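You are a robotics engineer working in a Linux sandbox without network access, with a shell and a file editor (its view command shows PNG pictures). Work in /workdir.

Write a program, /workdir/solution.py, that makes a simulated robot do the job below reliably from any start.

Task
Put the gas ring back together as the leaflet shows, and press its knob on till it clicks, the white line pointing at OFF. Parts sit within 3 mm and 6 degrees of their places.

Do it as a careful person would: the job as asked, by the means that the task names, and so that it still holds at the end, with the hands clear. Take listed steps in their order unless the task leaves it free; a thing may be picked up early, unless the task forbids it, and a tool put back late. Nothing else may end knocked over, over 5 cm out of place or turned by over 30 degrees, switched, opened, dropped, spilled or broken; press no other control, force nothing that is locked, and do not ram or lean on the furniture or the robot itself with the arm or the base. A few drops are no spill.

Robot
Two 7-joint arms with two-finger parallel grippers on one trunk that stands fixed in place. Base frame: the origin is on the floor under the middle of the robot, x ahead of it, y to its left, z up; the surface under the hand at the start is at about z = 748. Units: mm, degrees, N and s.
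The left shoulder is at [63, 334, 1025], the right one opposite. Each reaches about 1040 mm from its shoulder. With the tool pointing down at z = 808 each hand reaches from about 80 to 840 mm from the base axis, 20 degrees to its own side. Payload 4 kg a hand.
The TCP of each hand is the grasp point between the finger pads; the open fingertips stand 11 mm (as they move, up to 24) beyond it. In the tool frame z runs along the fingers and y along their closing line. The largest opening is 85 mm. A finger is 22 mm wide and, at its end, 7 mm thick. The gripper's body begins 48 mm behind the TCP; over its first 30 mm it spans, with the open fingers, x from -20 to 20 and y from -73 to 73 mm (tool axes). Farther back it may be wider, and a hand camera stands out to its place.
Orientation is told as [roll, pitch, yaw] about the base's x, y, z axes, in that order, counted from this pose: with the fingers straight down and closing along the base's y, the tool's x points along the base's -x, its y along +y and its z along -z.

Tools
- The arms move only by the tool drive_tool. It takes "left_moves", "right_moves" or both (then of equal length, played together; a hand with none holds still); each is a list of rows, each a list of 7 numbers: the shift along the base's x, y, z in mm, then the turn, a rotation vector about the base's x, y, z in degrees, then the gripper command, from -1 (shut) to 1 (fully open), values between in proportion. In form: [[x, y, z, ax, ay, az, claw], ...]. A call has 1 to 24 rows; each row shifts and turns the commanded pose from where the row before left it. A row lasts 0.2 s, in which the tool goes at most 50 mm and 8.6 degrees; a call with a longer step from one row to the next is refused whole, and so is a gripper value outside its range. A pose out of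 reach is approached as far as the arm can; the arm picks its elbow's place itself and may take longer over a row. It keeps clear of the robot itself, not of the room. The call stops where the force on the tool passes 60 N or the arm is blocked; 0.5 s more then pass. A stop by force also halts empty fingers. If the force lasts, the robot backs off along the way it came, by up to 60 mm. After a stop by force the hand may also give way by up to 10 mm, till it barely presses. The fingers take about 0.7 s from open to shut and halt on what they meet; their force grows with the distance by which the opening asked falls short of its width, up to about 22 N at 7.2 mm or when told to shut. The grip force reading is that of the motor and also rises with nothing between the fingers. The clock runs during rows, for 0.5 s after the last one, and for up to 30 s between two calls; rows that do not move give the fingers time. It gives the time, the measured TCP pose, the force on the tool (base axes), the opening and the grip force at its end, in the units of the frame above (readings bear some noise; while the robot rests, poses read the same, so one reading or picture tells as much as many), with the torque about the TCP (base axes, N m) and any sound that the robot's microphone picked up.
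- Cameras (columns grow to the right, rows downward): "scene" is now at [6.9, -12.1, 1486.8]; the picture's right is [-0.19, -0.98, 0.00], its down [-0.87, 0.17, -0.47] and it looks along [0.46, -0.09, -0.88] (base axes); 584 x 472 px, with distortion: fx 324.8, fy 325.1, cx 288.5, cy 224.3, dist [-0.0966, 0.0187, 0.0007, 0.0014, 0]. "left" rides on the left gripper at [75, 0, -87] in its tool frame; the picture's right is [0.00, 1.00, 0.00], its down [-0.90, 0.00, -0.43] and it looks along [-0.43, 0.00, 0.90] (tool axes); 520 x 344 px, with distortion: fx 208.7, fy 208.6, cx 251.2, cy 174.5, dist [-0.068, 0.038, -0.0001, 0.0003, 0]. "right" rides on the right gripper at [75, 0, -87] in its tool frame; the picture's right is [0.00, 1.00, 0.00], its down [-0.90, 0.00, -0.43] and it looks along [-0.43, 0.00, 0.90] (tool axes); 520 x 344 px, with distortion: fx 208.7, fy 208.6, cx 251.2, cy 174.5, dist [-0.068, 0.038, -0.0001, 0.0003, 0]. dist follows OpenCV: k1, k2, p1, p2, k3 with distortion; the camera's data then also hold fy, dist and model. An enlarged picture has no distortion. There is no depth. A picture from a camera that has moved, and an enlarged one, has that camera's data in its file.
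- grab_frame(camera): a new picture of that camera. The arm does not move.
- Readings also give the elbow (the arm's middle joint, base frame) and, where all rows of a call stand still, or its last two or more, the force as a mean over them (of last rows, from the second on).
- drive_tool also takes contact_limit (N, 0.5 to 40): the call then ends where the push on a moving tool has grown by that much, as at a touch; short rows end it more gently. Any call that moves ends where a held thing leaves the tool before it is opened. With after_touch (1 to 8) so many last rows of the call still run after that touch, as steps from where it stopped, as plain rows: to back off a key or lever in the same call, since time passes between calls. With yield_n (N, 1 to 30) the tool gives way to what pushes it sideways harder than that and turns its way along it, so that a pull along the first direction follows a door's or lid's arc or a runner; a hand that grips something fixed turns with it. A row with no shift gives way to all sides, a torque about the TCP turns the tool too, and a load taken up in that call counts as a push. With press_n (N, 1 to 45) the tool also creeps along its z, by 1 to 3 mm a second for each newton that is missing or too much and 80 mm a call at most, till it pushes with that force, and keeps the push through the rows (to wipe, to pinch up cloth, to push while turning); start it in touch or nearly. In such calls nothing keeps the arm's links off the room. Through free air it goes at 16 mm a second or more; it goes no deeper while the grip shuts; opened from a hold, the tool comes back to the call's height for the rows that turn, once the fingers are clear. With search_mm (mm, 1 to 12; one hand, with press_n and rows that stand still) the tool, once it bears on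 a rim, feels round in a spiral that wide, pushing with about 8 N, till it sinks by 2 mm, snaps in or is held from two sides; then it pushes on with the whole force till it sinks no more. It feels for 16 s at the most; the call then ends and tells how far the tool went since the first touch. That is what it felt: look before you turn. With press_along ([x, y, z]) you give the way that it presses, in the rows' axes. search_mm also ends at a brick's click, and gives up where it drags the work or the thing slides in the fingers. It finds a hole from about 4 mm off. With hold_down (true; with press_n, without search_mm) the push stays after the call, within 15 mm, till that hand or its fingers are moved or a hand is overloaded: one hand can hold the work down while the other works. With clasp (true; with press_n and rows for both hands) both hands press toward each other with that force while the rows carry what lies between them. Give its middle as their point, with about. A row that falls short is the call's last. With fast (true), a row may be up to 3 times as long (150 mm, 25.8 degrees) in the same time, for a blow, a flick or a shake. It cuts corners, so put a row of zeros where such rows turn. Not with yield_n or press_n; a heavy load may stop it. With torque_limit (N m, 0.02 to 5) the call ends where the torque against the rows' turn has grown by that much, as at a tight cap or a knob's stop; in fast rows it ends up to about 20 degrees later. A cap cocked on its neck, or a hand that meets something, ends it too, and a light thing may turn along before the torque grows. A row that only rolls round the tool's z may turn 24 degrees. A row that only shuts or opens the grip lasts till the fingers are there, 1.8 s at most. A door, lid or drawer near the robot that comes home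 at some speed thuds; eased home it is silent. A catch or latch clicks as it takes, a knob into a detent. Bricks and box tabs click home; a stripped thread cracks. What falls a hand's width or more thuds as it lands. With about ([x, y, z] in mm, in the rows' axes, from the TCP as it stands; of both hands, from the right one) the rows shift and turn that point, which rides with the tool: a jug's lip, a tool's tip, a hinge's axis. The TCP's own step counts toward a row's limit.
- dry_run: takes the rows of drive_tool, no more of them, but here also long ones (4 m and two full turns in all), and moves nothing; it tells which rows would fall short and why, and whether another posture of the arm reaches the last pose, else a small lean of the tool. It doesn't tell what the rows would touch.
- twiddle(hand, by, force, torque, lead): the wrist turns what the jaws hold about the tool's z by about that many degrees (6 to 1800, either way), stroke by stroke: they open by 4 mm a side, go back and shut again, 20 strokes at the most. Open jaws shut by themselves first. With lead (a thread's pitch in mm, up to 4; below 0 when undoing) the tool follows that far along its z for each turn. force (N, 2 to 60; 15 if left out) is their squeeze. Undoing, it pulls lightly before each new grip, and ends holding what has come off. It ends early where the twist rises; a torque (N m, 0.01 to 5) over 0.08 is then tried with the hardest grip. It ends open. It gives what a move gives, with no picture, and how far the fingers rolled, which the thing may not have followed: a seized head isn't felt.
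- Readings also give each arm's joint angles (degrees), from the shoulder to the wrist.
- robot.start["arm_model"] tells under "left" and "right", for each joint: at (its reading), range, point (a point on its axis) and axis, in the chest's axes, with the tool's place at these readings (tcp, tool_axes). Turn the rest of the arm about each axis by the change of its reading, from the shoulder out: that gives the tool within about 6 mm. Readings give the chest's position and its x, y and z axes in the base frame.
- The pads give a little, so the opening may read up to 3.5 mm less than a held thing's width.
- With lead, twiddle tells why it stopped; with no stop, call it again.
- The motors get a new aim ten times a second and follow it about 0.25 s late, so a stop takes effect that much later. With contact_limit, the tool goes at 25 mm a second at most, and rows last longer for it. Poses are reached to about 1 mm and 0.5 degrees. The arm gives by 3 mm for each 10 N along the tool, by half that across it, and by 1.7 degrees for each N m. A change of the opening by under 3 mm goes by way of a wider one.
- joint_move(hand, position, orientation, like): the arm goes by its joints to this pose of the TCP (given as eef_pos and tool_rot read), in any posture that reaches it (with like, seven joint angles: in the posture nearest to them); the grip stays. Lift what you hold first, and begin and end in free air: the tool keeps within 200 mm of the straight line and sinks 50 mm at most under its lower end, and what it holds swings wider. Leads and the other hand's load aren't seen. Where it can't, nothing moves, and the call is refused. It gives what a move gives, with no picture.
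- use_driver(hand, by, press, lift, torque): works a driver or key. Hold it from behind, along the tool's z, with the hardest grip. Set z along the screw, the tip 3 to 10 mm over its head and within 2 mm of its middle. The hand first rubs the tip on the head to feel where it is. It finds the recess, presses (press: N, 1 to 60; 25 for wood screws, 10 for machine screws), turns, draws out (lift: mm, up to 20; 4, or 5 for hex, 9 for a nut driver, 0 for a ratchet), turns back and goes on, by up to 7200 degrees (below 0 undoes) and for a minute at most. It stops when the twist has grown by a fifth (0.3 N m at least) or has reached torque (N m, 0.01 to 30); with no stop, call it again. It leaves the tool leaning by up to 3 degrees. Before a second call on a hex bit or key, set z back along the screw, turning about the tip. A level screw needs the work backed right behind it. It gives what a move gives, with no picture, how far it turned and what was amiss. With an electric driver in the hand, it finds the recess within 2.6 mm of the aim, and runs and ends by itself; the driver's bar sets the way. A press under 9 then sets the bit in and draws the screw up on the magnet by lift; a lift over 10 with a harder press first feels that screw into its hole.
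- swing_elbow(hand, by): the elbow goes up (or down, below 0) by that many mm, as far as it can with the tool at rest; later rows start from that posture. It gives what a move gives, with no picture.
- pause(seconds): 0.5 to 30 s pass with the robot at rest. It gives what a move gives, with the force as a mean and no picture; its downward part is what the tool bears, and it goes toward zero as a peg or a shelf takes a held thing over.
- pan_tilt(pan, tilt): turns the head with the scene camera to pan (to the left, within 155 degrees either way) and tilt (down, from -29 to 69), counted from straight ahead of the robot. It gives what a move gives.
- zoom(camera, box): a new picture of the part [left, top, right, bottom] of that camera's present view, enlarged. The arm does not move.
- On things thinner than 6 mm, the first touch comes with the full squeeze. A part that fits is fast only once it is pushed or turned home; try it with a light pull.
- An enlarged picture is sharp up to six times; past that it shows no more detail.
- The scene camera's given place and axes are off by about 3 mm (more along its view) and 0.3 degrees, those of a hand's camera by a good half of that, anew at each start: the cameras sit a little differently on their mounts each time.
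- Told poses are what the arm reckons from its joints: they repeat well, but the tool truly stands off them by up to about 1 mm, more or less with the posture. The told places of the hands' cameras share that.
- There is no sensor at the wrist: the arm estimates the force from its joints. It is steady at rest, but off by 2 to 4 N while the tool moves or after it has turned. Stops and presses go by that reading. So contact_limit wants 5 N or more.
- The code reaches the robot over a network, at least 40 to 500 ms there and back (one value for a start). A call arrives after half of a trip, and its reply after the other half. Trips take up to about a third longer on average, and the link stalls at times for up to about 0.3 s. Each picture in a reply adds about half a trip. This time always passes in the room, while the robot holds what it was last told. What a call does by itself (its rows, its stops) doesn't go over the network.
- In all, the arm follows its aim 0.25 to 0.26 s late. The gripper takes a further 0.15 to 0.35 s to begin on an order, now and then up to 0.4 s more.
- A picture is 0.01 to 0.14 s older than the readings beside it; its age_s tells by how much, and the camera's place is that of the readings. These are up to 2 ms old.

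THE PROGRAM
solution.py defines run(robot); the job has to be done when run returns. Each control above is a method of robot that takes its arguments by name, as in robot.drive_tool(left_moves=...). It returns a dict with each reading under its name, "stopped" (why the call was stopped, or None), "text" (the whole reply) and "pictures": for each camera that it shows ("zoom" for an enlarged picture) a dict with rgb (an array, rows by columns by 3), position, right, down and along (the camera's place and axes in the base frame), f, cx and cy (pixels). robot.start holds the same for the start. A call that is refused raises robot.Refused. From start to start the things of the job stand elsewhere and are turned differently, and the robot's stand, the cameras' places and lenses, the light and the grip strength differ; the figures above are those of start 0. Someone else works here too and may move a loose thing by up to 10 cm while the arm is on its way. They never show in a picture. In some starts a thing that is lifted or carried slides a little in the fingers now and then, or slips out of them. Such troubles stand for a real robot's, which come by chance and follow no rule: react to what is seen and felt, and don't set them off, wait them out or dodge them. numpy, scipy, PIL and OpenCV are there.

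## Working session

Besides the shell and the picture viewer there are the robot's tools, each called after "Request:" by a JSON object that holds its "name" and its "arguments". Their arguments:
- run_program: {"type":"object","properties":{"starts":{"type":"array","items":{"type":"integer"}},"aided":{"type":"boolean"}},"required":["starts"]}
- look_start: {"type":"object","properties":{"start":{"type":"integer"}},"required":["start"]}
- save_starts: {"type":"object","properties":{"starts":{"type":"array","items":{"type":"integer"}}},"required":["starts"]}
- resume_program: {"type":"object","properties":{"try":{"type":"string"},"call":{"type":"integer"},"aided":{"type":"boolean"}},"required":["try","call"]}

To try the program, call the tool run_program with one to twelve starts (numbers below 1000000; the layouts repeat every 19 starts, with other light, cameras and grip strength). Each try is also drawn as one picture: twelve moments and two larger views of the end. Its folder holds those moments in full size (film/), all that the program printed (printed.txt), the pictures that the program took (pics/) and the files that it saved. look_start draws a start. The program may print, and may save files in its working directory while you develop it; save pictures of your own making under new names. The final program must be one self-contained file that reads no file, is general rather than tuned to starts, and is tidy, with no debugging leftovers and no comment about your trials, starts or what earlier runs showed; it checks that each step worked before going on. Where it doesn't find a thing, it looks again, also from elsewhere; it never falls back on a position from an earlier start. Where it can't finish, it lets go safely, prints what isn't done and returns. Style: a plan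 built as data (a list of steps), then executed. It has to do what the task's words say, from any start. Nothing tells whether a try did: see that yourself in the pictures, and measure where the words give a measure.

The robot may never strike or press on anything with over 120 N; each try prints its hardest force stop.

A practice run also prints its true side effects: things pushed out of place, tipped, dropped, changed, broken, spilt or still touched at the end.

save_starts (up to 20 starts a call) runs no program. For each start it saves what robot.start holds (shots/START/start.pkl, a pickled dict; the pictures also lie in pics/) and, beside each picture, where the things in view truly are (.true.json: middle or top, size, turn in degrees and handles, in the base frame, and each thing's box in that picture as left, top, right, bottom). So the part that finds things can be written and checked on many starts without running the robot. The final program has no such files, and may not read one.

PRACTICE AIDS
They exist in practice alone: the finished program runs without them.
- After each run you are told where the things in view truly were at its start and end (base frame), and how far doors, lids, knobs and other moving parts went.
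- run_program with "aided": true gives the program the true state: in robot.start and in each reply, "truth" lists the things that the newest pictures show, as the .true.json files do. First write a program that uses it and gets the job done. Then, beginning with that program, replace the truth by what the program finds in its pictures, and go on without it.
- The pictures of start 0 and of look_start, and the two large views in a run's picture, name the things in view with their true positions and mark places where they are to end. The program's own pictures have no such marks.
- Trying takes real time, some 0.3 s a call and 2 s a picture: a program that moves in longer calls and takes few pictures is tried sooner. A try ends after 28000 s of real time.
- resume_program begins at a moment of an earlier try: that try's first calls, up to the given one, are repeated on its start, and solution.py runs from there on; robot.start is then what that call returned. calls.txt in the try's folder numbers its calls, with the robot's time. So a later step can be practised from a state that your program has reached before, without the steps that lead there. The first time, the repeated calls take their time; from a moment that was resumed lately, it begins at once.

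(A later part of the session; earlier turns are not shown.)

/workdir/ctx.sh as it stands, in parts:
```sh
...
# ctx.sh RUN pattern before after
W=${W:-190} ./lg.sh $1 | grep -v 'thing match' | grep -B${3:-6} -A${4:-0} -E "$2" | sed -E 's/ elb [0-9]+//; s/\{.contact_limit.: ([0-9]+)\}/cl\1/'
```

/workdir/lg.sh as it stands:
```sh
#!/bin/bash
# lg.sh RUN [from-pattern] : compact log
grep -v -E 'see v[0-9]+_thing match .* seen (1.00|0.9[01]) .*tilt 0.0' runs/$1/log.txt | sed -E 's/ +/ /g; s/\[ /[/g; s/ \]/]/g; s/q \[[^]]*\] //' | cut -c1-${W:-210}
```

Request:
{"name": "run_program", "arguments": {"starts": [17,18,25,31,19,20,21,22,26,29,30,32]}}

```text
start 17: the program ran to its end; ended at 636 s after 493 calls; force stops 0; side effects: none; picture: runs/013_start17/film.png
truly, at the start (base frame, mm): gas ring body middle [554.0, 66.0, 807.0], turned -89.0 degrees; drip dish middle [631.0, -168.0, 767.0], turned -89.0 degrees; burner head middle [585.0, -319.0, 770.0], turned 108.0 degrees; flame crown middle [505.0, -346.0, 756.0], turned -4.0 degrees; burner cap middle [421.0, 269.0, 766.0], turned 104.0 degrees; pan support middle [600.0, 326.0, 791.0], turned -89.0 degrees; coffee pot trivet middle [462.0, -209.0, 766.0], turned 114.0 degrees; gas knob middle [382.0, 350.0, 774.0], turned -81.0 degrees; beech pastry board middle [552.0, 66.0, 754.0], turned -89.0 degrees
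truly, at the end (base frame, mm): gas ring body middle [554.0, 66.0, 807.0], turned -89.0 degrees; drip dish middle [582.0, 66.0, 828.0], turned -60.0 degrees; burner head middle [582.0, 57.0, 840.0], turned -89.0 degrees; flame crown middle [582.0, 65.0, 853.0], turned 121.0 degrees; burner cap middle [582.0, 64.0, 862.0], turned 56.0 degrees; pan support middle [624.0, 192.0, 822.0], turned -31.0 degrees; coffee pot trivet middle [462.0, -209.0, 766.0], turned 114.0 degrees; gas knob middle [382.0, 350.0, 774.0], turned -81.0 degrees
pan support: it slipped out of the fingers
pan support: it slipped out of the fingers
pan support: it slipped out of the fingers
pan support: it slipped out of the fingers
pan support: it slipped out of the fingers
pan support: it is not in sight
pan support: it is not in sight
pan support: it is not in sight
Not done: pan support, trivet, knob

start 18: the program ran to its end; ended at 312 s after 248 calls; force stops 0; side effects: none; picture: runs/013_start18/film.png
truly, at the start (base frame, mm): gas ring body middle [540.0, 92.0, 807.0], turned -89.0 degrees; drip dish middle [617.0, -142.0, 767.0], turned -89.0 degrees; burner head middle [523.0, -302.0, 768.0], turned -110.0 degrees; flame crown middle [374.0, -280.0, 766.0], turned -88.0 degrees; burner cap middle [392.0, 277.0, 766.0], turned 127.0 degrees; pan support middle [575.0, 354.0, 791.0], turned -171.0 degrees; coffee pot trivet middle [461.0, -105.0, 766.0], turned 86.0 degrees; gas knob middle [387.0, 363.0, 774.0], turned -21.0 degrees; beech pastry board middle [538.0, 92.0, 754.0], turned -89.0 degrees; gas ring leaflet middle [872.0, 84.0, 881.0], turned -101.0 degrees
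truly, at the end (base frame, mm): gas ring body middle [540.0, 92.0, 807.0], turned -89.0 degrees; drip dish middle [567.0, 91.0, 828.0], turned -58.0 degrees; burner head middle [568.0, 84.0, 840.0], turned -89.0 degrees; flame crown middle [569.0, 93.0, 853.0], turned 28.0 degrees; burner cap middle [570.0, 93.0, 862.0], turned 113.0 degrees; pan support middle [568.0, 92.0, 852.0], turned -179.0 degrees; coffee pot trivet middle [569.0, 93.0, 881.0], turned 91.0 degrees; gas knob middle [420.0, 90.0, 837.0], turned -89.0 degrees
flame crown: it slipped out of the fingers
The gas ring is put together.

start 25: the program ran to its end; ended at 456 s after 282 calls; force stops 0; side effects: none; picture: runs/013_start25/film.png
truly, at the start (base frame, mm): gas ring body middle [479.0, 137.0, 807.0], turned -90.0 degrees; drip dish middle [552.0, -98.0, 767.0], turned -90.0 degrees; burner head middle [450.0, -281.0, 759.0], turned 157.0 degrees; flame crown middle [347.0, -267.0, 763.0], turned 111.0 degrees; burner cap middle [322.0, 311.0, 766.0], turned 163.0 degrees; pan support middle [552.0, 471.0, 785.0], turned -173.0 degrees; coffee pot trivet middle [382.0, -71.0, 766.0], turned -90.0 degrees; gas knob middle [382.0, 508.0, 774.0], turned -72.0 degrees; beech pastry board middle [477.0, 137.0, 754.0], turned -90.0 degrees
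truly, at the end (base frame, mm): gas ring body middle [479.0, 137.0, 807.0], turned -90.0 degrees; drip dish middle [506.0, 136.0, 828.0], turned -78.0 degrees; burner head middle [507.0, 128.0, 840.0], turned -90.0 degrees; flame crown middle [508.0, 137.0, 853.0], turned 147.0 degrees; burner cap middle [507.0, 137.0, 862.0], turned -107.0 degrees; pan support middle [506.0, 137.0, 852.0], turned -180.0 degrees; coffee pot trivet middle [506.0, 138.0, 881.0], turned 0.0 degrees; gas knob middle [359.0, 137.0, 837.0], turned -90.0 degrees
flame crown: it slipped out of the fingers
The gas ring is put together.

start 31: the program ran to its end; ended at 383 s after 251 calls; force stops 0; side effects: none; picture: runs/013_start31/film.png
truly, at the start (base frame, mm): gas ring body middle [383.0, 72.0, 807.0], turned -90.0 degrees; drip dish middle [496.0, -257.0, 767.0], turned 12.0 degrees; burner head middle [323.0, -345.0, 759.0], turned 131.0 degrees; flame crown middle [225.0, -312.0, 766.0], turned -75.0 degrees; burner cap middle [247.0, 245.0, 766.0], turned 87.0 degrees; pan support middle [444.0, 360.0, 791.0], turned -92.0 degrees; coffee pot trivet middle [239.0, -142.0, 766.0], turned -51.0 degrees; gas knob middle [255.0, 410.0, 774.0], turned 123.0 degrees; beech pastry board middle [381.0, 72.0, 754.0], turned -90.0 degrees; gas ring leaflet middle [681.0, 144.0, 881.0], turned -91.0 degrees
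truly, at the end (base frame, mm): gas ring body middle [383.0, 71.0, 807.0], turned -90.0 degrees; drip dish middle [410.0, 72.0, 828.0], turned 41.0 degrees; burner head middle [410.0, 62.0, 840.0], turned -90.0 degrees; flame crown middle [410.0, 70.0, 853.0], turned -31.0 degrees; burner cap middle [409.0, 70.0, 862.0], turned 56.0 degrees; pan support middle [410.0, 71.0, 852.0], turned 180.0 degrees; coffee pot trivet middle [410.0, 71.0, 881.0], turned 0.0 degrees; gas knob middle [263.0, 72.0, 837.0], turned -90.0 degrees
The gas ring is put together.

start 19: the program ran to its end; ended at 314 s after 221 calls; force stops 0; side effects: none; picture: runs/013_start19/film.png
truly, at the start (base frame, mm): gas ring body middle [399.0, -119.0, 807.0], turned -88.0 degrees; drip dish middle [535.0, -428.0, 767.0], turned -176.0 degrees; burner head middle [385.0, -508.0, 768.0], turned -19.0 degrees; flame crown middle [238.0, -493.0, 766.0], turned -134.0 degrees; burner cap middle [224.0, 102.0, 765.0], turned -104.0 degrees; pan support middle [408.0, 231.0, 791.0], turned -30.0 degrees; coffee pot trivet middle [308.0, -330.0, 766.0], turned -88.0 degrees; gas knob middle [228.0, 189.0, 774.0], turned -139.0 degrees; beech pastry board middle [397.0, -119.0, 754.0], turned -88.0 degrees; gas ring leaflet middle [707.0, -104.0, 881.0], turned -93.0 degrees
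truly, at the end (base frame, mm): gas ring body middle [399.0, -119.0, 807.0], turned -88.0 degrees; drip dish middle [426.0, -119.0, 828.0], turned -132.0 degrees; burner head middle [426.0, -126.0, 840.0], turned -88.0 degrees; flame crown middle [426.0, -118.0, 853.0], turned 1.0 degrees; burner cap middle [426.0, -117.0, 862.0], turned 153.0 degrees; pan support middle [426.0, -118.0, 852.0], turned 2.0 degrees; coffee pot trivet middle [426.0, -118.0, 881.0], turned 2.0 degrees; gas knob middle [279.0, -123.0, 837.0], turned -88.0 degrees; linen box middle [475.0, 852.0, 770.0], turned -90.0 degrees
The gas ring is put together.

start 20: the program ran to its end; ended at 258 s after 234 calls; force stops 0; side effects: none; picture: runs/013_start20/film.png
truly, at the start (base frame, mm): gas ring body middle [501.0, -101.0, 807.0], turned -91.0 degrees; drip dish middle [570.0, -337.0, 767.0], turned -91.0 degrees; burner head middle [495.0, -473.0, 771.0], turned -85.0 degrees; flame crown middle [342.0, -425.0, 768.0], turned 45.0 degrees; burner cap middle [392.0, 81.0, 765.0], turned 65.0 degrees; pan support middle [555.0, 158.0, 791.0], turned -91.0 degrees; coffee pot trivet middle [401.0, -308.0, 766.0], turned -91.0 degrees; gas knob middle [377.0, 184.0, 774.0], turned 45.0 degrees; gas ring leaflet middle [806.0, -10.0, 881.0], turned -88.0 degrees; beech pastry board middle [499.0, -101.0, 754.0], turned -91.0 degrees
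truly, at the end (base frame, mm): gas ring body middle [501.0, -101.0, 807.0], turned -91.0 degrees; drip dish middle [528.0, -101.0, 828.0], turned -64.0 degrees; burner head middle [528.0, -109.0, 840.0], turned -91.0 degrees; flame crown middle [528.0, -101.0, 853.0], turned -47.0 degrees; burner cap middle [527.0, -101.0, 862.0], turned 34.0 degrees; pan support middle [528.0, -103.0, 852.0], turned -91.0 degrees; coffee pot trivet middle [528.0, -102.0, 881.0], turned -91.0 degrees; gas knob middle [381.0, -100.0, 837.0], turned -91.0 degrees; linen box middle [575.0, 852.0, 770.0], turned -90.0 degrees
The gas ring is put together.

start 21: the program ran to its end; ended at 380 s after 244 calls; force stops 0; side effects: none; picture: runs/013_start21/film.png
truly, at the start (base frame, mm): gas ring body middle [496.0, 59.0, 807.0], turned -89.0 degrees; drip dish middle [573.0, -175.0, 767.0], turned -89.0 degrees; burner head middle [453.0, -329.0, 769.0], turned -177.0 degrees; flame crown middle [365.0, -299.0, 768.0], turned 8.0 degrees; burner cap middle [334.0, 416.0, 766.0], turned -180.0 degrees; pan support middle [546.0, 357.0, 791.0], turned 170.0 degrees; coffee pot trivet middle [402.0, -150.0, 766.0], turned -89.0 degrees; gas knob middle [382.0, 338.0, 774.0], turned 116.0 degrees; beech pastry board middle [494.0, 59.0, 754.0], turned -89.0 degrees
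truly, at the end (base frame, mm): gas ring body middle [496.0, 59.0, 807.0], turned -89.0 degrees; drip dish middle [523.0, 59.0, 828.0], turned -60.0 degrees; burner head middle [522.0, 51.0, 840.0], turned -89.0 degrees; flame crown middle [522.0, 59.0, 853.0], turned 55.0 degrees; burner cap middle [521.0, 59.0, 862.0], turned 106.0 degrees; pan support middle [523.0, 60.0, 852.0], turned 91.0 degrees; coffee pot trivet middle [523.0, 61.0, 881.0], turned -89.0 degrees; gas knob middle [376.0, 57.0, 837.0], turned -89.0 degrees
The gas ring is put together.

start 22: the program ran to its end; ended at 281 s after 236 calls; force stops 0; side effects: none; picture: runs/013_start22/film.png
truly, at the start (base frame, mm): gas ring body middle [531.0, 72.0, 807.0], turned -91.0 degrees; drip dish middle [602.0, -164.0, 767.0], turned -91.0 degrees; burner head middle [496.0, -340.0, 759.0], turned 130.0 degrees; flame crown middle [361.0, -283.0, 768.0], turned -162.0 degrees; burner cap middle [419.0, 250.0, 765.0], turned 25.0 degrees; pan support middle [584.0, 331.0, 791.0], turned -91.0 degrees; coffee pot trivet middle [432.0, -135.0, 766.0], turned -91.0 degrees; gas knob middle [413.0, 397.0, 774.0], turned -14.0 degrees; beech pastry board middle [529.0, 72.0, 754.0], turned -91.0 degrees; gas ring leaflet middle [871.0, 97.0, 881.0], turned -82.0 degrees
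truly, at the end (base frame, mm): gas ring body middle [531.0, 72.0, 807.0], turned -91.0 degrees; drip dish middle [558.0, 72.0, 828.0], turned -63.0 degrees; burner head middle [558.0, 63.0, 840.0], turned -91.0 degrees; burner cap middle [559.0, 71.0, 862.0], turned 55.0 degrees; pan support middle [558.0, 71.0, 852.0], turned -91.0 degrees; coffee pot trivet middle [558.0, 70.0, 881.0], turned -91.0 degrees; gas knob middle [411.0, 73.0, 837.0], turned -91.0 degrees
The gas ring is put together.

start 26: the program ran to its end; ended at 302 s after 248 calls; force stops 0; side effects: none; picture: runs/013_start26/film.png
truly, at the start (base frame, mm): gas ring body middle [604.0, 1.0, 807.0], turned -90.0 degrees; drip dish middle [676.0, -234.0, 767.0], turned -90.0 degrees; burner head middle [562.0, -426.0, 759.0], turned -123.0 degrees; flame crown middle [437.0, -390.0, 764.0], turned -171.0 degrees; burner cap middle [474.0, 243.0, 766.0], turned 43.0 degrees; pan support middle [654.0, 261.0, 791.0], turned -90.0 degrees; coffee pot trivet middle [506.0, -207.0, 766.0], turned -90.0 degrees; gas knob middle [484.0, 400.0, 767.0], turned -179.0 degrees; beech pastry board middle [602.0, 1.0, 754.0], turned -90.0 degrees
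truly, at the end (base frame, mm): gas ring body middle [604.0, 1.0, 807.0], turned -90.0 degrees; drip dish middle [631.0, 0.0, 828.0], turned -61.0 degrees; burner head middle [631.0, -7.0, 840.0], turned -91.0 degrees; flame crown middle [631.0, 1.0, 853.0], turned -140.0 degrees; burner cap middle [632.0, 1.0, 862.0], turned 27.0 degrees; pan support middle [631.0, 0.0, 852.0], turned -90.0 degrees; coffee pot trivet middle [631.0, 1.0, 881.0], turned -90.0 degrees; gas knob middle [484.0, 1.0, 837.0], turned -90.0 degrees
drip dish: it is not where it was
The gas ring is put together.

start 29: the program ran to its end; ended at 369 s after 237 calls; force stops 0; side effects: none; picture: runs/013_start29/film.png
truly, at the start (base frame, mm): gas ring body middle [503.0, 6.0, 807.0], turned -91.0 degrees; drip dish middle [573.0, -230.0, 767.0], turned -91.0 degrees; burner head middle [524.0, -380.0, 771.0], turned -62.0 degrees; flame crown middle [341.0, -396.0, 763.0], turned -4.0 degrees; burner cap middle [402.0, 243.0, 766.0], turned 25.0 degrees; pan support middle [557.0, 265.0, 791.0], turned -91.0 degrees; coffee pot trivet middle [381.0, -210.0, 766.0], turned -174.0 degrees; gas knob middle [354.0, 375.0, 774.0], turned 41.0 degrees; beech pastry board middle [501.0, 6.0, 754.0], turned -91.0 degrees
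truly, at the end (base frame, mm): gas ring body middle [503.0, 6.0, 807.0], turned -91.0 degrees; drip dish middle [531.0, 5.0, 828.0], turned -61.0 degrees; burner head middle [530.0, -3.0, 840.0], turned -91.0 degrees; flame crown middle [531.0, 7.0, 853.0], turned 130.0 degrees; burner cap middle [531.0, 6.0, 862.0], turned -6.0 degrees; pan support middle [531.0, 6.0, 852.0], turned -91.0 degrees; coffee pot trivet middle [531.0, 6.0, 881.0], turned 179.0 degrees; gas knob middle [383.0, 7.0, 837.0], turned -91.0 degrees
drip dish: it is not where it was
The gas ring is put together.

start 30: the program ran to its end; ended at 381 s after 303 calls; force stops 0; side effects: none; picture: runs/013_start30/film.png
truly, at the start (base frame, mm): gas ring body middle [498.0, 3.0, 807.0], turned -92.0 degrees; drip dish middle [564.0, -234.0, 767.0], turned -92.0 degrees; burner head middle [329.0, -411.0, 759.0], turned -27.0 degrees; flame crown middle [402.0, -304.0, 768.0], turned -155.0 degrees; burner cap middle [361.0, 297.0, 765.0], turned -7.0 degrees; pan support middle [556.0, 261.0, 791.0], turned -92.0 degrees; coffee pot trivet middle [372.0, -186.0, 766.0], turned -10.0 degrees; gas knob middle [373.0, 381.0, 774.0], turned -122.0 degrees; beech pastry board middle [496.0, 3.0, 754.0], turned -92.0 degrees
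truly, at the end (base frame, mm): gas ring body middle [498.0, 3.0, 807.0], turned -92.0 degrees; drip dish middle [526.0, 3.0, 828.0], turned -62.0 degrees; burner head middle [525.0, -7.0, 840.0], turned -92.0 degrees; flame crown middle [525.0, 1.0, 853.0], turned -147.0 degrees; burner cap middle [526.0, 1.0, 862.0], turned -38.0 degrees; pan support middle [525.0, 3.0, 852.0], turned -92.0 degrees; coffee pot trivet middle [526.0, 3.0, 881.0], turned 89.0 degrees; gas knob middle [378.0, 7.0, 837.0], turned -92.0 degrees
burner cap: it does not sit right
pan support: it slipped out of the fingers
pan support: it slipped out of the fingers
The gas ring is put together.

start 32: the program ran to its end; ended at 473 s after 323 calls; force stops 0; side effects: none; picture: runs/013_start32/film.png
truly, at the start (base frame, mm): gas ring body middle [509.0, 132.0, 807.0], turned -94.0 degrees; drip dish middle [615.0, -95.0, 767.0], turned -90.0 degrees; burner head middle [519.0, -288.0, 759.0], turned -78.0 degrees; flame crown middle [426.0, -198.0, 768.0], turned 86.0 degrees; burner cap middle [397.0, 358.0, 765.0], turned 102.0 degrees; pan support middle [590.0, 446.0, 791.0], turned 107.0 degrees; coffee pot trivet middle [445.0, -68.0, 766.0], turned -90.0 degrees; gas knob middle [374.0, 456.0, 774.0], turned -159.0 degrees; beech pastry board middle [540.0, 140.0, 754.0], turned -90.0 degrees
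truly, at the end (base frame, mm): gas ring body middle [509.0, 132.0, 807.0], turned -94.0 degrees; drip dish middle [536.0, 131.0, 828.0], turned -78.0 degrees; burner head middle [535.0, 122.0, 840.0], turned -94.0 degrees; flame crown middle [536.0, 130.0, 853.0], turned 98.0 degrees; burner cap middle [536.0, 131.0, 862.0], turned 119.0 degrees; pan support middle [536.0, 130.0, 852.0], turned 86.0 degrees; coffee pot trivet middle [536.0, 130.0, 881.0], turned -3.0 degrees; gas knob middle [389.0, 139.0, 837.0], turned -93.0 degrees
drip dish: it slipped out of the fingers
burner cap: it slipped out of the fingers
trivet: it slipped out of the fingers
trivet: it slipped out of the fingers
The gas ring is put together.
```

```bash
cd /workdir && W=200 ./lg.sh 013_start17 | grep -v 'thing match' | sed -n '/MOVE pan support/,$p' | sed -E 's/ elb [0-9]+//; s/\{.contact_limit.: ([0-9]+)\}/cl\1/' | grep -v 'locate_\(trivet\|knob\)' | head -130
```

```text
[213.9] MOVE pan support left gripcost 0.0 w 68.9 pick [550.63 375.42 824.34] -134 [0. -0.] strain 0.8 crowd 0.0 place -134 [-0. 0.] strain 0.9 crowd 2.4 cpu 0.1
[220.0] l 17 at [550.27 375. 884.18] err [-0.01 -0.23 -0.15] [-0.18 0.05 -0.03] F [-0.7, 0.7, -0.4] w 85.2 tw 41 
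[220.0] see v069_locate_pan_support match 0.73 seen 0.93 [599.63 326.76 758.87] yaw -44.2 tilt 0.0 d [-0.43 -1.22 -1.53] [-0.18 0.37 -0.06]
[222.3] l 3 at [550.1 374.04 852.4] err [-0.58 -0.42 -0.57] [-0. -0.18 0.03] F [-0.9, 1.0, -0.5] w 85.2 tw 41 
[222.3] see v070_locate_pan_support match 0.74 seen 0.90 [600.06 326.96 759.03] yaw -44.2 tilt 0.0 d [0.44 0.2 0.17] [-0.03 -0.04 0.01]
[222.3] misfit attempt carry_out pan support [260.77 -61.37 0.07 0.08]
[225.7] l 8 cl10 at [551.46 374.59 823.54] err [0.41 -0.11 0.46] [0.03 -0.15 0.02] F [-0.9, -0.3, -0.1] w 85.2 tw 41 
[225.7] see v071_follow_pan_support match 0.70 seen 0.81 [599.89 326.58 759.] yaw -44.2 tilt 0.1 d [-0.17 -0.38 -0.03] [-0.07 0.1 -0.02]
[228.4] l 1 at [551.17 374.62 824.62] err [0.12 -0.08 1.54] [0.17 -0.14 0.12] F [-1.1, 2.2, 2.5] w 68.8 tw 41 
[230.0] l 3 at [551.67 374.92 844.02] err [0.62 0.22 0.94] [0.03 0.14 0.02] F [-0.8, -0.3, -7.0] w 69.1 tw 41 
[230.0] SETBACK it slipped out of the fingers
[234.4] l 12 at [380.17 579.32 1049.42] err [0.17 -0.68 -0.58] [0.12 -0.16 0.] F [0.7, -1.6, -0.8] w 0.0 tw 0 
[234.4] see v075_locate_pan_support match 0.68 seen 1.00 [600.88 321.79 764.7] yaw -44.3 tilt 0.4 d [0.99 -4.79 5.7] [0.27 -0.42 -0.03]
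[234.4] MOVE pan support left gripcost 0.0 w 68.9 pick [651.91 372.62 824.67] 136 [0. -0.] strain 1.0 crowd 0.0 place -134 [0. -0.] strain 0.9 crowd 2.4 cpu 0.1
[250.2] l 15 at [652.17 371.62 884.22] err [0.59 -0.83 -0.45] [-0.02 -0.24 -0.13] F [-0.7, -0.7, -1.1] w 85.2 tw -48 
[250.2] see v078_locate_pan_support match 0.72 seen 0.93 [604.35 322.75 758.93] yaw -44.4 tilt 0.1 d [-0.18 -1.08 -1.27] [-0.2 0.36 -0.14]
[252.6] l 3 at [652.45 370.59 851.83] err [0.18 -1.07 -1.11] [0.18 -0.17 0.01] F [-1.4, 0.4, -1.2] w 85.2 tw -48 
[252.6] see v079_locate_pan_support match 0.73 seen 0.90 [604.52 322.7 758.76] yaw -44.3 tilt 0.1 d [0.18 -0.04 -0.17] [-0.04 -0.03 0.07]
[252.6] misfit attempt carry_out pan support [257.35 -62.3 0.1 0.18]
[255.9] l 8 cl10 at [652.84 370.77 821.81] err [0.5 -0.94 -0.95] [0.23 -0.14 -0.06] F [0.6, -0.1, -1.3] w 85.2 tw -48 
[255.9] see v080_follow_pan_support match 0.69 seen 0.79 [604.04 322.64 758.88] yaw -44.3 tilt 0.1 d [-0.48 -0.07 0.12] [0.01 0.11 0.01]
[257.8] l 1 cl10 at [652.73 370.77 823.26] err [0.76 -0.87 0.46] [0.16 -0.21 -0.06] F [0.0, -0.3, 0.0] w 85.2 tw -48 
[260.1] l 1 at [652.43 370.67 823.16] err [0.46 -0.97 0.36] [0.23 -0.28 -0.16] F [0.7, -0.1, 0.1] w 68.8 tw -48 
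[261.5] l 3 at [652.83 370.37 843.26] err [0.86 -1.27 0.46] [0.44 -0.35 -0.16] F [-0.2, 0.2, -5.6] w 69.1 tw -48 
[261.5] SETBACK it slipped out of the fingers
[267.8] l 12 at [380.03 581.27 1050.96] err [0.03 1.27 0.96] [-0.17 -0.26 -0.] F [2.2, 0.2, 0.2] w 0.0 tw -0 
[267.8] see v084_locate_pan_support match 0.10 seen 0.97 [592.9 304.71 765.95] yaw -5.7 tilt 7.2 d [-11.14 -17.92 7.07] [7.04 -2.53 38.54]
[267.8] see v085_locate_pan_support match 0.28 seen 0.91 [607.67 265.62 763.37] yaw -19.8 tilt 20.8 d [13.62 -22.14 6.37] [-15.44 -14.02 -19.54]
[267.8] see v086_locate_pan_support match 0.12 seen 0.75 [638.19 235.51 765.68] yaw 34.1 tilt 2.4 d [-15.86 -2.25 8.68] [1.65 1.85 34.05]
[267.8] see v087_locate_pan_support match 0.22 seen 0.86 [616.42 266.33 756.8] yaw -14.2 tilt 18.2 d [-10.97 11.23 -0.2] [-11.22 -14.41 -14.09]
[267.8] see v088_locate_pan_support match 0.21 seen 0.85 [607.72 261.49 761.85] yaw -14.3 tilt 14.4 d [17.66 11.73 4.85] [-10.02 -10.38 -14.18]
[267.8] see v089_locate_pan_support match 0.11 seen 0.85 [449.81 252.63 759.06] yaw -42.3 tilt 1.4 d [-0.25 -5.13 2.06] [-1.2 0.73 -42.3]
[267.8] see v090_locate_pan_support match 0.13 seen 1.00 [566.31 37.75 844.11] yaw -2.7 tilt 1.2 d [7.86 1.82 -6.88] [1.14 0.27 -2.68]
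[267.8] see v091_locate_pan_support match 0.10 seen 0.99 [428.73 -55.14 821.4] yaw 0.3 tilt 4.9 d [8.99 0.87 -1.48] [4.04 2.7 0.33]
[267.8] see v092_locate_pan_support match 0.13 seen 0.91 [599.49 -20.39 822.28] yaw -5.6 tilt 3.3 d [5.68 -8.14 -0.71] [-1.28 3.01 -5.62]
[267.8] see v093_locate_pan_support match 0.10 seen 1.00 [525.13 193.43 876.02] yaw 42.3 tilt 5.4 d [-3.29 13.92 -2.96] [-5.31 1.54 42.31]
[267.8] see v094_locate_pan_support match 0.13 seen 0.99 [565.51 -12.71 856.61] yaw -0.0 tilt 3.9 d [-1.61 -0.75 5.63] [-0.77 3.85 -0.02]
[267.8] see v100_locate_pan_support match 0.10 seen 0.95 [589.57 298.42 770.05] yaw -89.2 tilt 5.4 d [-14.47 -24.21 11.17] [3.58 -4.35 -44.86]
[267.8] see v101_locate_pan_support match 0.20 seen 0.89 [601.93 264.78 765.11] yaw -19.7 tilt 16.9 d [5.11 -26.52 8.11] [-13.86 -9.86 -19.56]
[267.8] see v102_locate_pan_support match 0.06 seen 0.70 [651.91 226.38 759.25] yaw 23.9 tilt 1.1 d [-6.91 -12.92 2.25] [0.78 0.84 23.89]
[267.8] see v103_locate_pan_support match 0.21 seen 0.85 [618.92 269.1 752.31] yaw -14.1 tilt 14.6 d [-9.9 9.8 -4.69] [-9.7 -11.03 -14.05]
[267.8] see v104_locate_pan_support match 0.20 seen 0.90 [600.17 263.46 767.36] yaw -19.1 tilt 16.6 d [3.36 8.16 10.36] [-13.4 -9.96 -19.01]
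[267.8] see v105_locate_pan_support match 0.10 seen 0.86 [453.61 271.78 756.46] yaw 37.1 tilt 5.5 d [0.79 10.48 -0.54] [-4.46 3.3 37.04]
[267.8] see v106_locate_pan_support match 0.13 seen 1.00 [568.22 37.04 846.74] yaw -3.7 tilt 3.0 d [8.18 2.89 -4.24] [2.6 -1.42 -3.73]
[267.8] see v107_locate_pan_support match 0.14 seen 0.97 [579.41 34.45 828.5] yaw 19.8 tilt 8.5 d [-7.89 -5.52 5.5] [-8.01 3.04 19.74]
[267.8] see v108_locate_pan_support match 0.13 seen 1.00 [534.4 31.42 884.42] yaw 19.6 tilt 8.5 d [2.92 4.44 5.47] [-6.33 5.79 19.55]
[267.8] see v109_locate_pan_support match 0.15 seen 1.00 [568.61 -58.35 855.38] yaw 1.1 tilt 0.4 d [-0.34 -1.97 4.42] [-0.05 0.41 1.08]
[267.8] see v110_locate_pan_support match 0.14 seen 1.00 [516.95 204.8 875.74] yaw -15.1 tilt 16.3 d [10.34 14.23 -3.23] [-13.94 -8.49 -15.03]
[267.8] see v114_locate_pan_support match 0.09 seen 0.99 [593.06 303.81 764.14] yaw -5.0 tilt 7.4 d [-10.98 -18.82 5.26] [3.98 -6.6 39.24]
[267.8] see v115_locate_pan_support match 0.43 seen 0.96 [598.44 256.69 771.82] yaw -20.8 tilt 25.7 d [7.47 -24.92 14.82] [-19.85 -16.51 -20.43]
[267.8] see v116_locate_pan_support match 0.23 seen 0.90 [607.98 261.44 763.27] yaw -14.2 tilt 19.0 d [-17.65 7.16 6.27] [-14.82 -11.94 -14.09]
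[267.8] see v117_locate_pan_support match 0.11 seen 0.73 [662.17 223.96 756.4] yaw 12.4 tilt 6.2 d [8.54 -8.31 -0.6] [3.67 5.03 12.34]
[267.8] see v118_locate_pan_support match 0.42 seen 0.95 [598.36 256.71 771.78] yaw -20.8 tilt 25.6 d [4.73 4.43 14.78] [-19.85 -16.46 -20.4]
[267.8] see v119_locate_pan_support match 0.14 seen 0.79 [692.14 206.8 760.34] yaw 20.9 tilt 5.3 d [-17.49 -1.48 3.34] [1.93 5.02 20.86]
[267.8] see v120_locate_pan_support match 0.12 seen 1.00 [562. 82.36 845.67] yaw -1.5 tilt 3.4 d [7.34 0.54 -5.33] [3.38 0.28 -1.53]
[267.8] see v121_locate_pan_support match 0.12 seen 1.00 [557.38 39.48 849.05] yaw -1.9 tilt 1.3 d [5.31 3.04 -1.94] [0.84 -1.04 -1.89]
[267.8] see v122_locate_pan_support match 0.13 seen 0.90 [602.04 -18.96 820.05] yaw -5.2 tilt 1.1 d [12.48 -6.67 -2.94] [-1.13 0.16 -5.2]
[267.8] see v123_locate_pan_support match 0.14 seen 1.00 [637.59 82.69 821.62] yaw -0.5 tilt 1.4 d [10.3 -2.99 -1.41] [-0.04 1.37 -0.51]
[267.8] see v124_locate_pan_support match 0.10 seen 1.00 [429.99 75.03 880.13] yaw 16.2 tilt 1.6 d [0.63 -2.73 1.21] [1.57 -0.51 16.23]
[267.8] MOVE pan support left gripcost 0.0 w 68.9 pick [512.09 296.16 820.8] -111 [-22. -13.] strain 0.7 crowd 0.0 place -134 [0. -0.] strain 0.9 crowd 2.4 cpu 0.1
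[334.5] l 12 at [499.53 319.47 875.66] err [0.2 0.65 0.78] [-0.12 -0.09 -0.39] F [0.9, -2.3, 0.8] w 84.9 tw 53 
[334.5] see v125_locate_pan_support match 0.68 seen 0.89 [587.3 249.34 792.1] yaw -20.1 tilt 26.1 d [0.19 -2.88 6.28] [-1.52 1.98 0.13]
[336.8] l 2 at [508.15 307.16 855.75] err [0.21 1.07 0.34] [-0.09 0.03 -0.13] F [-0.1, -0.8, 0.8] w 84.9 tw 56 
[336.8] see v126_locate_pan_support match 0.67 seen 0.90 [587.21 249.56 791.92] yaw -20.1 tilt 26.1 d [-0.09 0.22 -0.18] [0.05 -0.02 0.03]
[336.8] misfit attempt carry_out pan support [185. -29.12 26.1 24.]
[340.3] l 8 cl10 at [513.73 295.15 827.96] err [0.44 0.94 -0.35] [-0.18 -0.03 -0.12] F [-0.1, -0.4, -0.1] w 84.9 tw 58 
[340.3] see v127_follow_pan_support match 0.64 seen 0.80 [587.38 249.36 792.29] yaw -20.0 tilt 26.2 d [0.17 -0.2 0.36] [-0.08 -0.07 0.06]
[342.1] l 1 cl10 at [513.98 295.39 828.57] err [0.61 1.41 0.04] [-0.09 -0.07 -0.12] F [-0.4, 0.0, 0.2] w 84.9 tw 58 
[344.1] l 1 at [513.88 295.29 828.57] err [0.51 1.31 0.04] [-0.09 -0.07 -0.12] F [-0.6, -0.7, 0.3] w 68.8 tw 58 
[344.1] SETBACK it slipped out of the fingers
[344.1] SETBACK it slipped out of the fingers
[351.0] l 13 at [378.68 580.49 1047.97] err [-1.32 0.49 -2.03] [0.17 0.26 0.4] F [-0.6, 0.5, -0.6] w 0.0 tw 1 
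[351.0] see v131_locate_pan_support match 0.26 seen 0.96 [608.04 237.97 786.47] yaw -19.1 tilt 12.5 d [20.66 -11.39 -5.82] [11.43 12.8 -0.7]
[351.0] see v132_locate_pan_support match 0.41 seen 0.96 [616.74 240.44 779.26] yaw -22.2 tilt 17.8 d [-26.21 -18.26 22.26] [-17.76 -2.42 -22.04]
[351.0] see v133_locate_pan_support match 0.35 seen 0.87 [624.96 244.68 769.5] yaw -23.0 tilt 17.5 d [7.34 -0.69 12.5] [-17.36 -3. -22.81]
[351.0] see v134_locate_pan_support match 0.26 seen 0.86 [625.54 248.57 768.1] yaw -20.5 tilt 14.4 d [-2.08 -32.81 11.1] [-14.43 -1.58 -20.43]
[351.0] see v135_locate_pan_support match 0.20 seen 0.84 [637.05 243.74 758.56] yaw -17.3 tilt 13.9 d [-6.57 18.36 1.56] [-13.77 -2.15 -17.23]
[351.0] see v136_locate_pan_support match 0.08 seen 0.78 [454.03 229.76 754.2] yaw 36.3 tilt 1.4 d [5.41 0.39 -2.8] [-1.43 0.21 36.3]
[351.0] see v137_locate_pan_support match 0.15 seen 1.00 [539.47 33.63 878.7] yaw 17.5 tilt 6.5 d [3.64 -3.66 -0.27] [-6.02 2.39 17.49]
[351.0] see v138_locate_pan_support match 0.14 seen 1.00 [565.97 38.34 845.92] yaw -1.6 tilt 1.9 d [4.15 -3.18 -5.07] [1.88 -0.5 -1.62]
[351.0] see v139_locate_pan_support match 0.12 seen 1.00 [532.2 155.3 883.39] yaw 19.5 tilt 0.5 d [0.83 -5.95 4.43] [-0.35 -0.4 19.49]
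[351.0] see v140_locate_pan_support match 0.12 seen 0.89 [602.41 -22.73 817.15] yaw -5.1 tilt 4.0 d [8.08 -10.55 -5.86] [-2.9 2.77 -5.11]
[351.0] see v141_locate_pan_support match 0.13 seen 1.00 [553.91 197.47 848.11] yaw -35.3 tilt 7.4 d [5.36 16.06 -2.86] [-7.49 0.12 -35.21]
[351.0] MOVE pan support left gripcost 0.0 w 68.9 pick [634.65 316.59 830.96] 158 [-18. 1.] strain 1.0 crowd 0.0 place -134 [-0. -0.] strain 0.9 crowd 2.4 cpu 0.2
[379.8] l 14 at [634.38 335.29 885.57] err [-1.34 0.38 -2.51] [0.21 0.22 -0.11] F [-1.1, 1.0, -0.7] w 85.2 tw -32 
[379.8] see v144_locate_pan_support match 0.68 seen 0.91 [606.71 233.84 791.24] yaw -21.9 tilt 19.0 d [-1.11 -2.95 1.48] [-1.05 1.06 0.19]
[382.3] l 3 at [634.51 324.47 856.54] err [-0.53 0.31 -2.3] [0.01 0.08 0.05] F [-0.6, -0.9, -0.3] w 85.2 tw -31 
[382.3] see v145_locate_pan_support match 0.68 seen 0.90 [606.69 233.73 791.24] yaw -21.8 tilt 19.0 d [-0.02 -0.12 -0.] [-0.06 -0.03 0.05]
[382.3] misfit attempt carry_out pan support [170.05 -29.77 19.02 22.66]
[384.6] l 1 at [634.38 323.6 855.68] err [-0.45 0.1 -1.18] [0.08 0.11 0.] F [0.0, 0.6, 0.5] w 85.2 tw -31 
[386.9] l 7 cl10 at [633.48 314.5 829.08] err [-0.41 0.08 -1.31] [0.08 0.11 -0.1] F [0.4, 0.8, -0.3] w 85.2 tw -30 
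[386.9] see v146_follow_pan_support match 0.67 seen 0.78 [606.43 233.8 791.31] yaw -21.8 tilt 19.0 d [-0.26 0.08 0.07] [0.02 0.13 0.03]
[389.0] l 1 cl10 at [633.78 315.09 829.04] err [0.1 0.6 -1.37] [0.08 0.11 0.] F [0.1, -0.2, -0.4] w 85.2 tw -30 
[391.1] l 1 at [633.68 314.59 829.34] err [-0. 0.1 -1.07] [0.08 0.11 0.] F [-0.2, -0.4, -0.3] w 68.8 tw -30 
[392.6] l 3 at [633.38 314.69 849.24] err [-0.3 0.2 -1.17] [0.49 0.06 -0.16] F [-1.1, 0.3, -5.5] w 69.1 tw -30 
[392.6] SETBACK it slipped out of the fingers
[399.0] l 14 at [379.88 581.79 1049.44] err [-0.12 1.79 -0.56] [-0.44 -0.09 0.] F [-0.2, 0.6, -0.6] w 0.0 tw -0 
[399.0] see v150_locate_pan_support match 0.12 seen 0.92 [621.19 226.26 791.47] yaw -4.0 tilt 7.4 d [14.76 -7.54 0.17] [16.7 7.88 16.41]
[399.0] see v151_locate_pan_support match 0.21 seen 0.83 [644.64 191.75 770.72] yaw 21.4 tilt 17.4 d [-24.77 -22.1 13.72] [-15.75 7.56 21.27]
[399.0] see v152_locate_pan_support match 0.14 seen 0.75 [665.39 219.82 754.97] yaw 22.3 tilt 8.7 d [9.99 -20.02 -2.03] [-8.8 0.17 22.29]
[399.0] see v153_locate_pan_support match 0.11 seen 0.56 [485.19 -60.19 755.03] yaw -0.3 tilt 3.8 d [-18.22 1.96 -1.97] [-2.6 2.73 -0.28]
[399.0] see v154_locate_pan_support match 0.10 seen 0.49 [601.66 -60.41 756.03] yaw 1.0 tilt 4.4 d [-7.74 1.74 -0.97] [-2.92 -3.28 1.03]
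[399.0] see v155_locate_pan_support match 0.05 seen 0.98 [300.92 97.1 757.6] yaw 0.1 tilt 0.3 d [-12.49 -6.75 0.6] [0.24 0.07 0.12]
[399.0] see v156_locate_pan_support match 0.15 seen 1.00 [561.58 85.42 849.38] yaw 12.4 tilt 0.8 d [2.43 3.38 -1.61] [0.56 0.58 12.35]
[399.0] see v157_locate_pan_support match 0.14 seen 1.00 [539.45 83.3 877.11] yaw 11.2 tilt 0.7 d [2.26 5.58 -1.87] [0.1 0.68 11.22]
[399.0] see v158_locate_pan_support match 0.16 seen 1.00 [596.26 186.15 856.95] yaw 11.1 tilt 3.2 d [-7.31 -3.23 5.93] [0.21 -3.21 11.1]
[399.0] see v159_locate_pan_support match 0.14 seen 0.95 [592.98 173.29 822.02] yaw 25.3 tilt 5.3 d [5.1 4.14 -0.99] [-4.27 3.18 25.27]
[399.0] see v160_locate_pan_support match 0.09 seen 0.98 [431.29 -57.08 817.01] yaw -1.9 tilt 0.7 d [12.1 -1.06 -5.89] [-0.69 0.15 -1.94]
[399.0] see v166_locate_pan_support match 0.09 seen 0.87 [625.45 228.13 787.7] yaw -5.1 tilt 4.1 d [19.02 -5.68 -3.6] [16.82 4.14 15.96]
[399.0] see v167_locate_pan_support match 0.19 seen 0.80 [652.6 197.11 766.37] yaw 22.6 tilt 16.3 d [-20.22 -20.07 9.37] [-14.98 6.71 22.49]
[399.0] see v168_locate_pan_support match 0.13 seen 0.77 [667.42 223.6 756.09] yaw 21.0 tilt 9.6 d [8.59 -19.57 -0.91] [-9.64 -0.04 20.99]
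[399.0] see v169_locate_pan_support match 0.15 seen 0.73 [677.72 223.23 759.72] yaw 10.4 tilt 8.7 d [-25.1 14.06 2.72] [5.35 6.83 10.42]
[399.0] see v170_locate_pan_support match 0.11 seen 0.72 [503.84 -64.91 760.63] yaw 0.7 tilt 1.7 d [-0.98 -4.08 3.63] [-1.64 -0.45 0.73]
[399.0] see v171_locate_pan_support match 0.14 seen 0.59 [870.6 265.94 756.34] yaw 12.8 tilt 8.7 d [8.18 2.76 -0.66] [6.77 -5.42 12.73]
[399.0] see v172_locate_pan_support match 0.15 seen 1.00 [569.85 91.12 845.06] yaw 10.9 tilt 5.5 d [7.3 7.73 -5.93] [5.42 0.74 10.93]
[399.0] see v173_locate_pan_support match 0.15 seen 1.00 [539.64 82.6 879.1] yaw 11.1 tilt 4.5 d [0.33 6.24 0.13] [2.61 3.63 11.14]
[399.0] see v174_locate_pan_support match 0.12 seen 1.00 [569.25 41.09 840.62] yaw 39.9 tilt 7.7 d [7.97 3.72 -10.37] [-5.54 5.54 39.86]
[399.0] see v175_locate_pan_support match 0.15 seen 0.99 [570.02 -59.67 852.21] yaw 0.9 tilt 1.6 d [-0.74 -3.17 1.23] [-1.04 1.15 0.87]
[399.0] see v176_locate_pan_support match 0.15 seen 0.95 [605. -54.24 819.74] yaw 1.1 tilt 3.0 d [16.22 1.97 -3.25] [-1.19 2.71 1.15]
[399.0] see v180_locate_pan_support match 0.11 seen 0.96 [619.28 222.84 795.61] yaw -6.1 tilt 6.9 d [12.85 -10.96 4.31] [13.76 4.93 14.82]
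[399.0] see v181_locate_pan_support match 0.15 seen 0.66 [651.42 212.46 756.91] yaw 11.0 tilt 1.4 d [2.02 -21.89 -0.09] [0.13 -1.36 10.97]
[399.0] see v182_locate_pan_support match 0.22 seen 0.88 [633.71 186.03 776.17] yaw 19.3 tilt 17.0 d [-32.49 -23.92 19.17] [-15.85 6.35 19.13]
[399.0] see v183_locate_pan_support match 0.10 seen 1.00 [233.75 399.91 756.61] yaw -31.2 tilt 2.8 d [0.35 -4.44 -0.39] [-0.16 2.82 -31.22]
[399.0] see v184_locate_pan_support match 0.14 seen 0.49 [807.77 34.96 759.1] yaw 1.6 tilt 1.7 d [18.37 6.61 2.1] [0.35 -1.67 1.58]
[399.0] see v185_locate_pan_support match 0.11 seen 1.00 [233.73 399.36 758.51] yaw -31.3 tilt 2.6 d [12.34 23.01 1.51] [-0.59 2.59 -31.26]
[399.0] see v186_locate_pan_support match 0.14 seen 1.00 [543.24 76.14 880.85] yaw -25.0 tilt 0.8 d [10.06 -0.08 1.87] [-0.44 0.66 -24.97]
[399.0] see v187_locate_pan_support match 0.17 seen 1.00 [593.6 191.88 854.98] yaw 10.2 tilt 0.6 d [-5.94 2.67 3.95] [-0.11 -0.54 10.24]
[399.0] see v188_locate_pan_support match 0.21 seen 1.00 [604.46 184.87 815.99] yaw 15.9 tilt 14.2 d [20.78 3.89 -7.02] [-12.84 6.27 15.8]
[399.0] see v189_locate_pan_support match 0.11 seen 1.00 [425.36 71.74 879.02] yaw 4.6 tilt 0.7 d [0.16 -2.89 0.1] [0.67 0.27 4.57]
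[399.0] see v190_locate_pan_support match 0.12 seen 1.00 [510.14 123.63 886.19] yaw 10.4 tilt 6.4 d [7.83 -12.14 7.23] [2.2 5.99 10.34]
```

View /workdir/runs/013_start17/film.png

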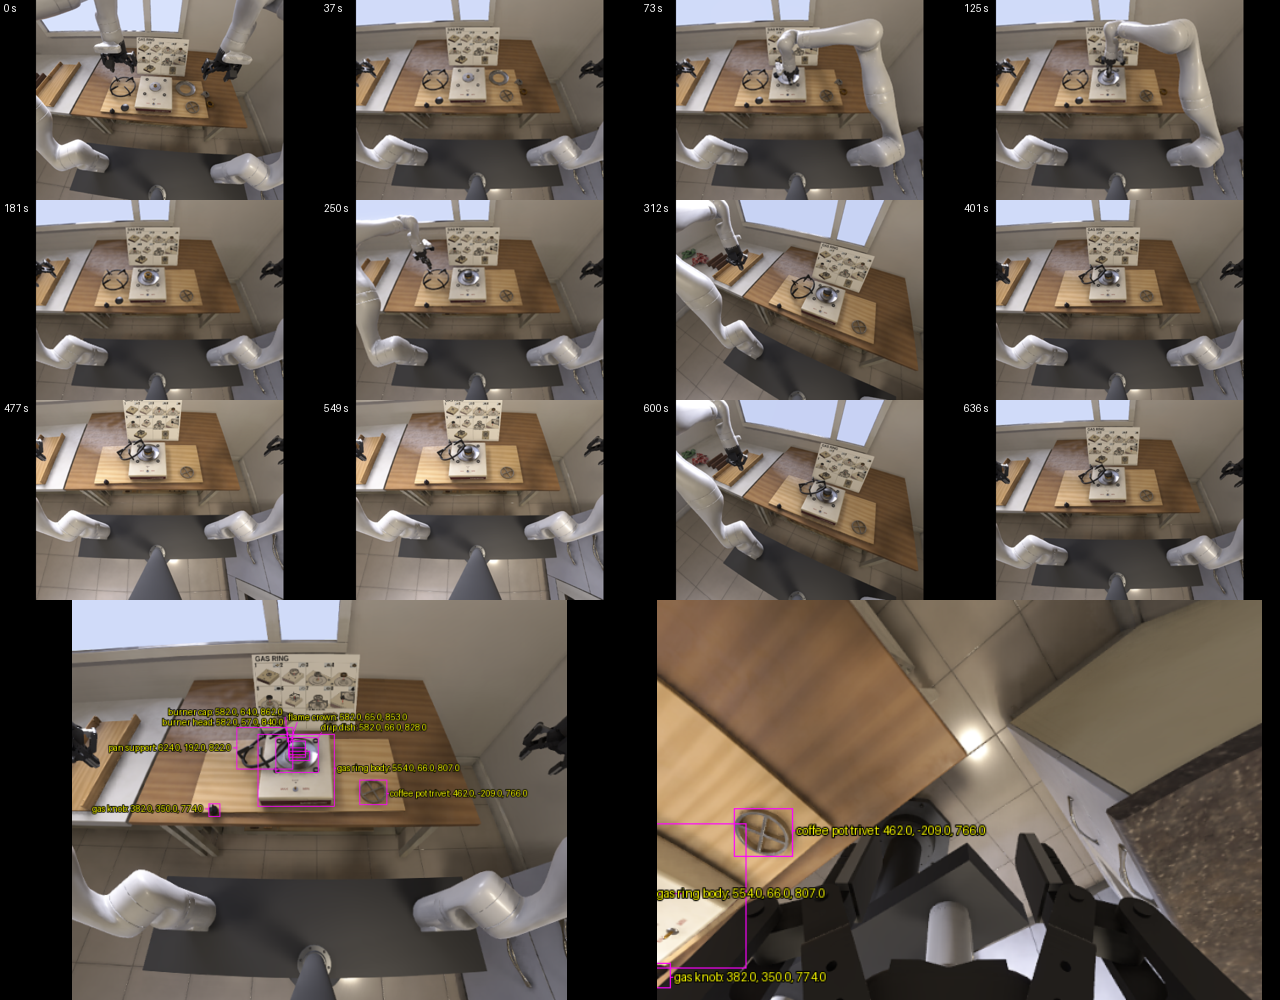

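```bash
cd /workdir && for r in runs/01[0-3]_start*; do s=$(grep -h 'slipped' $r/printed.txt | cut -d: -f1 | tr '\n' ',' ); [ -n "$s" ] && echo "$(basename $r): $s"; done; ls runs/013_start17; grep -n -i 'left the tool' -r runs/013_start17/calls.txt | head; sed -n '1,5p' runs/013_start17/calls.txt | cut -c1-250
```

```text
012_start17: burner cap,pan support,knob,knob,
012_start18: pan support,knob,
012_start5: burner cap,
013_start17: pan support,pan support,pan support,pan support,pan support,
013_start18: flame crown,
013_start25: flame crown,
013_start30: pan support,pan support,
013_start32: drip dish,burner cap,trivet,trivet,
calls.txt
dbg
film
film.png
log.txt
pics
printed.txt
solution.py
1 5.5 s drive_tool
2 8.0 s drive_tool
3 13.7 s drive_tool
4 16.1 s drive_tool
5 17.5 s pan_tilt
```

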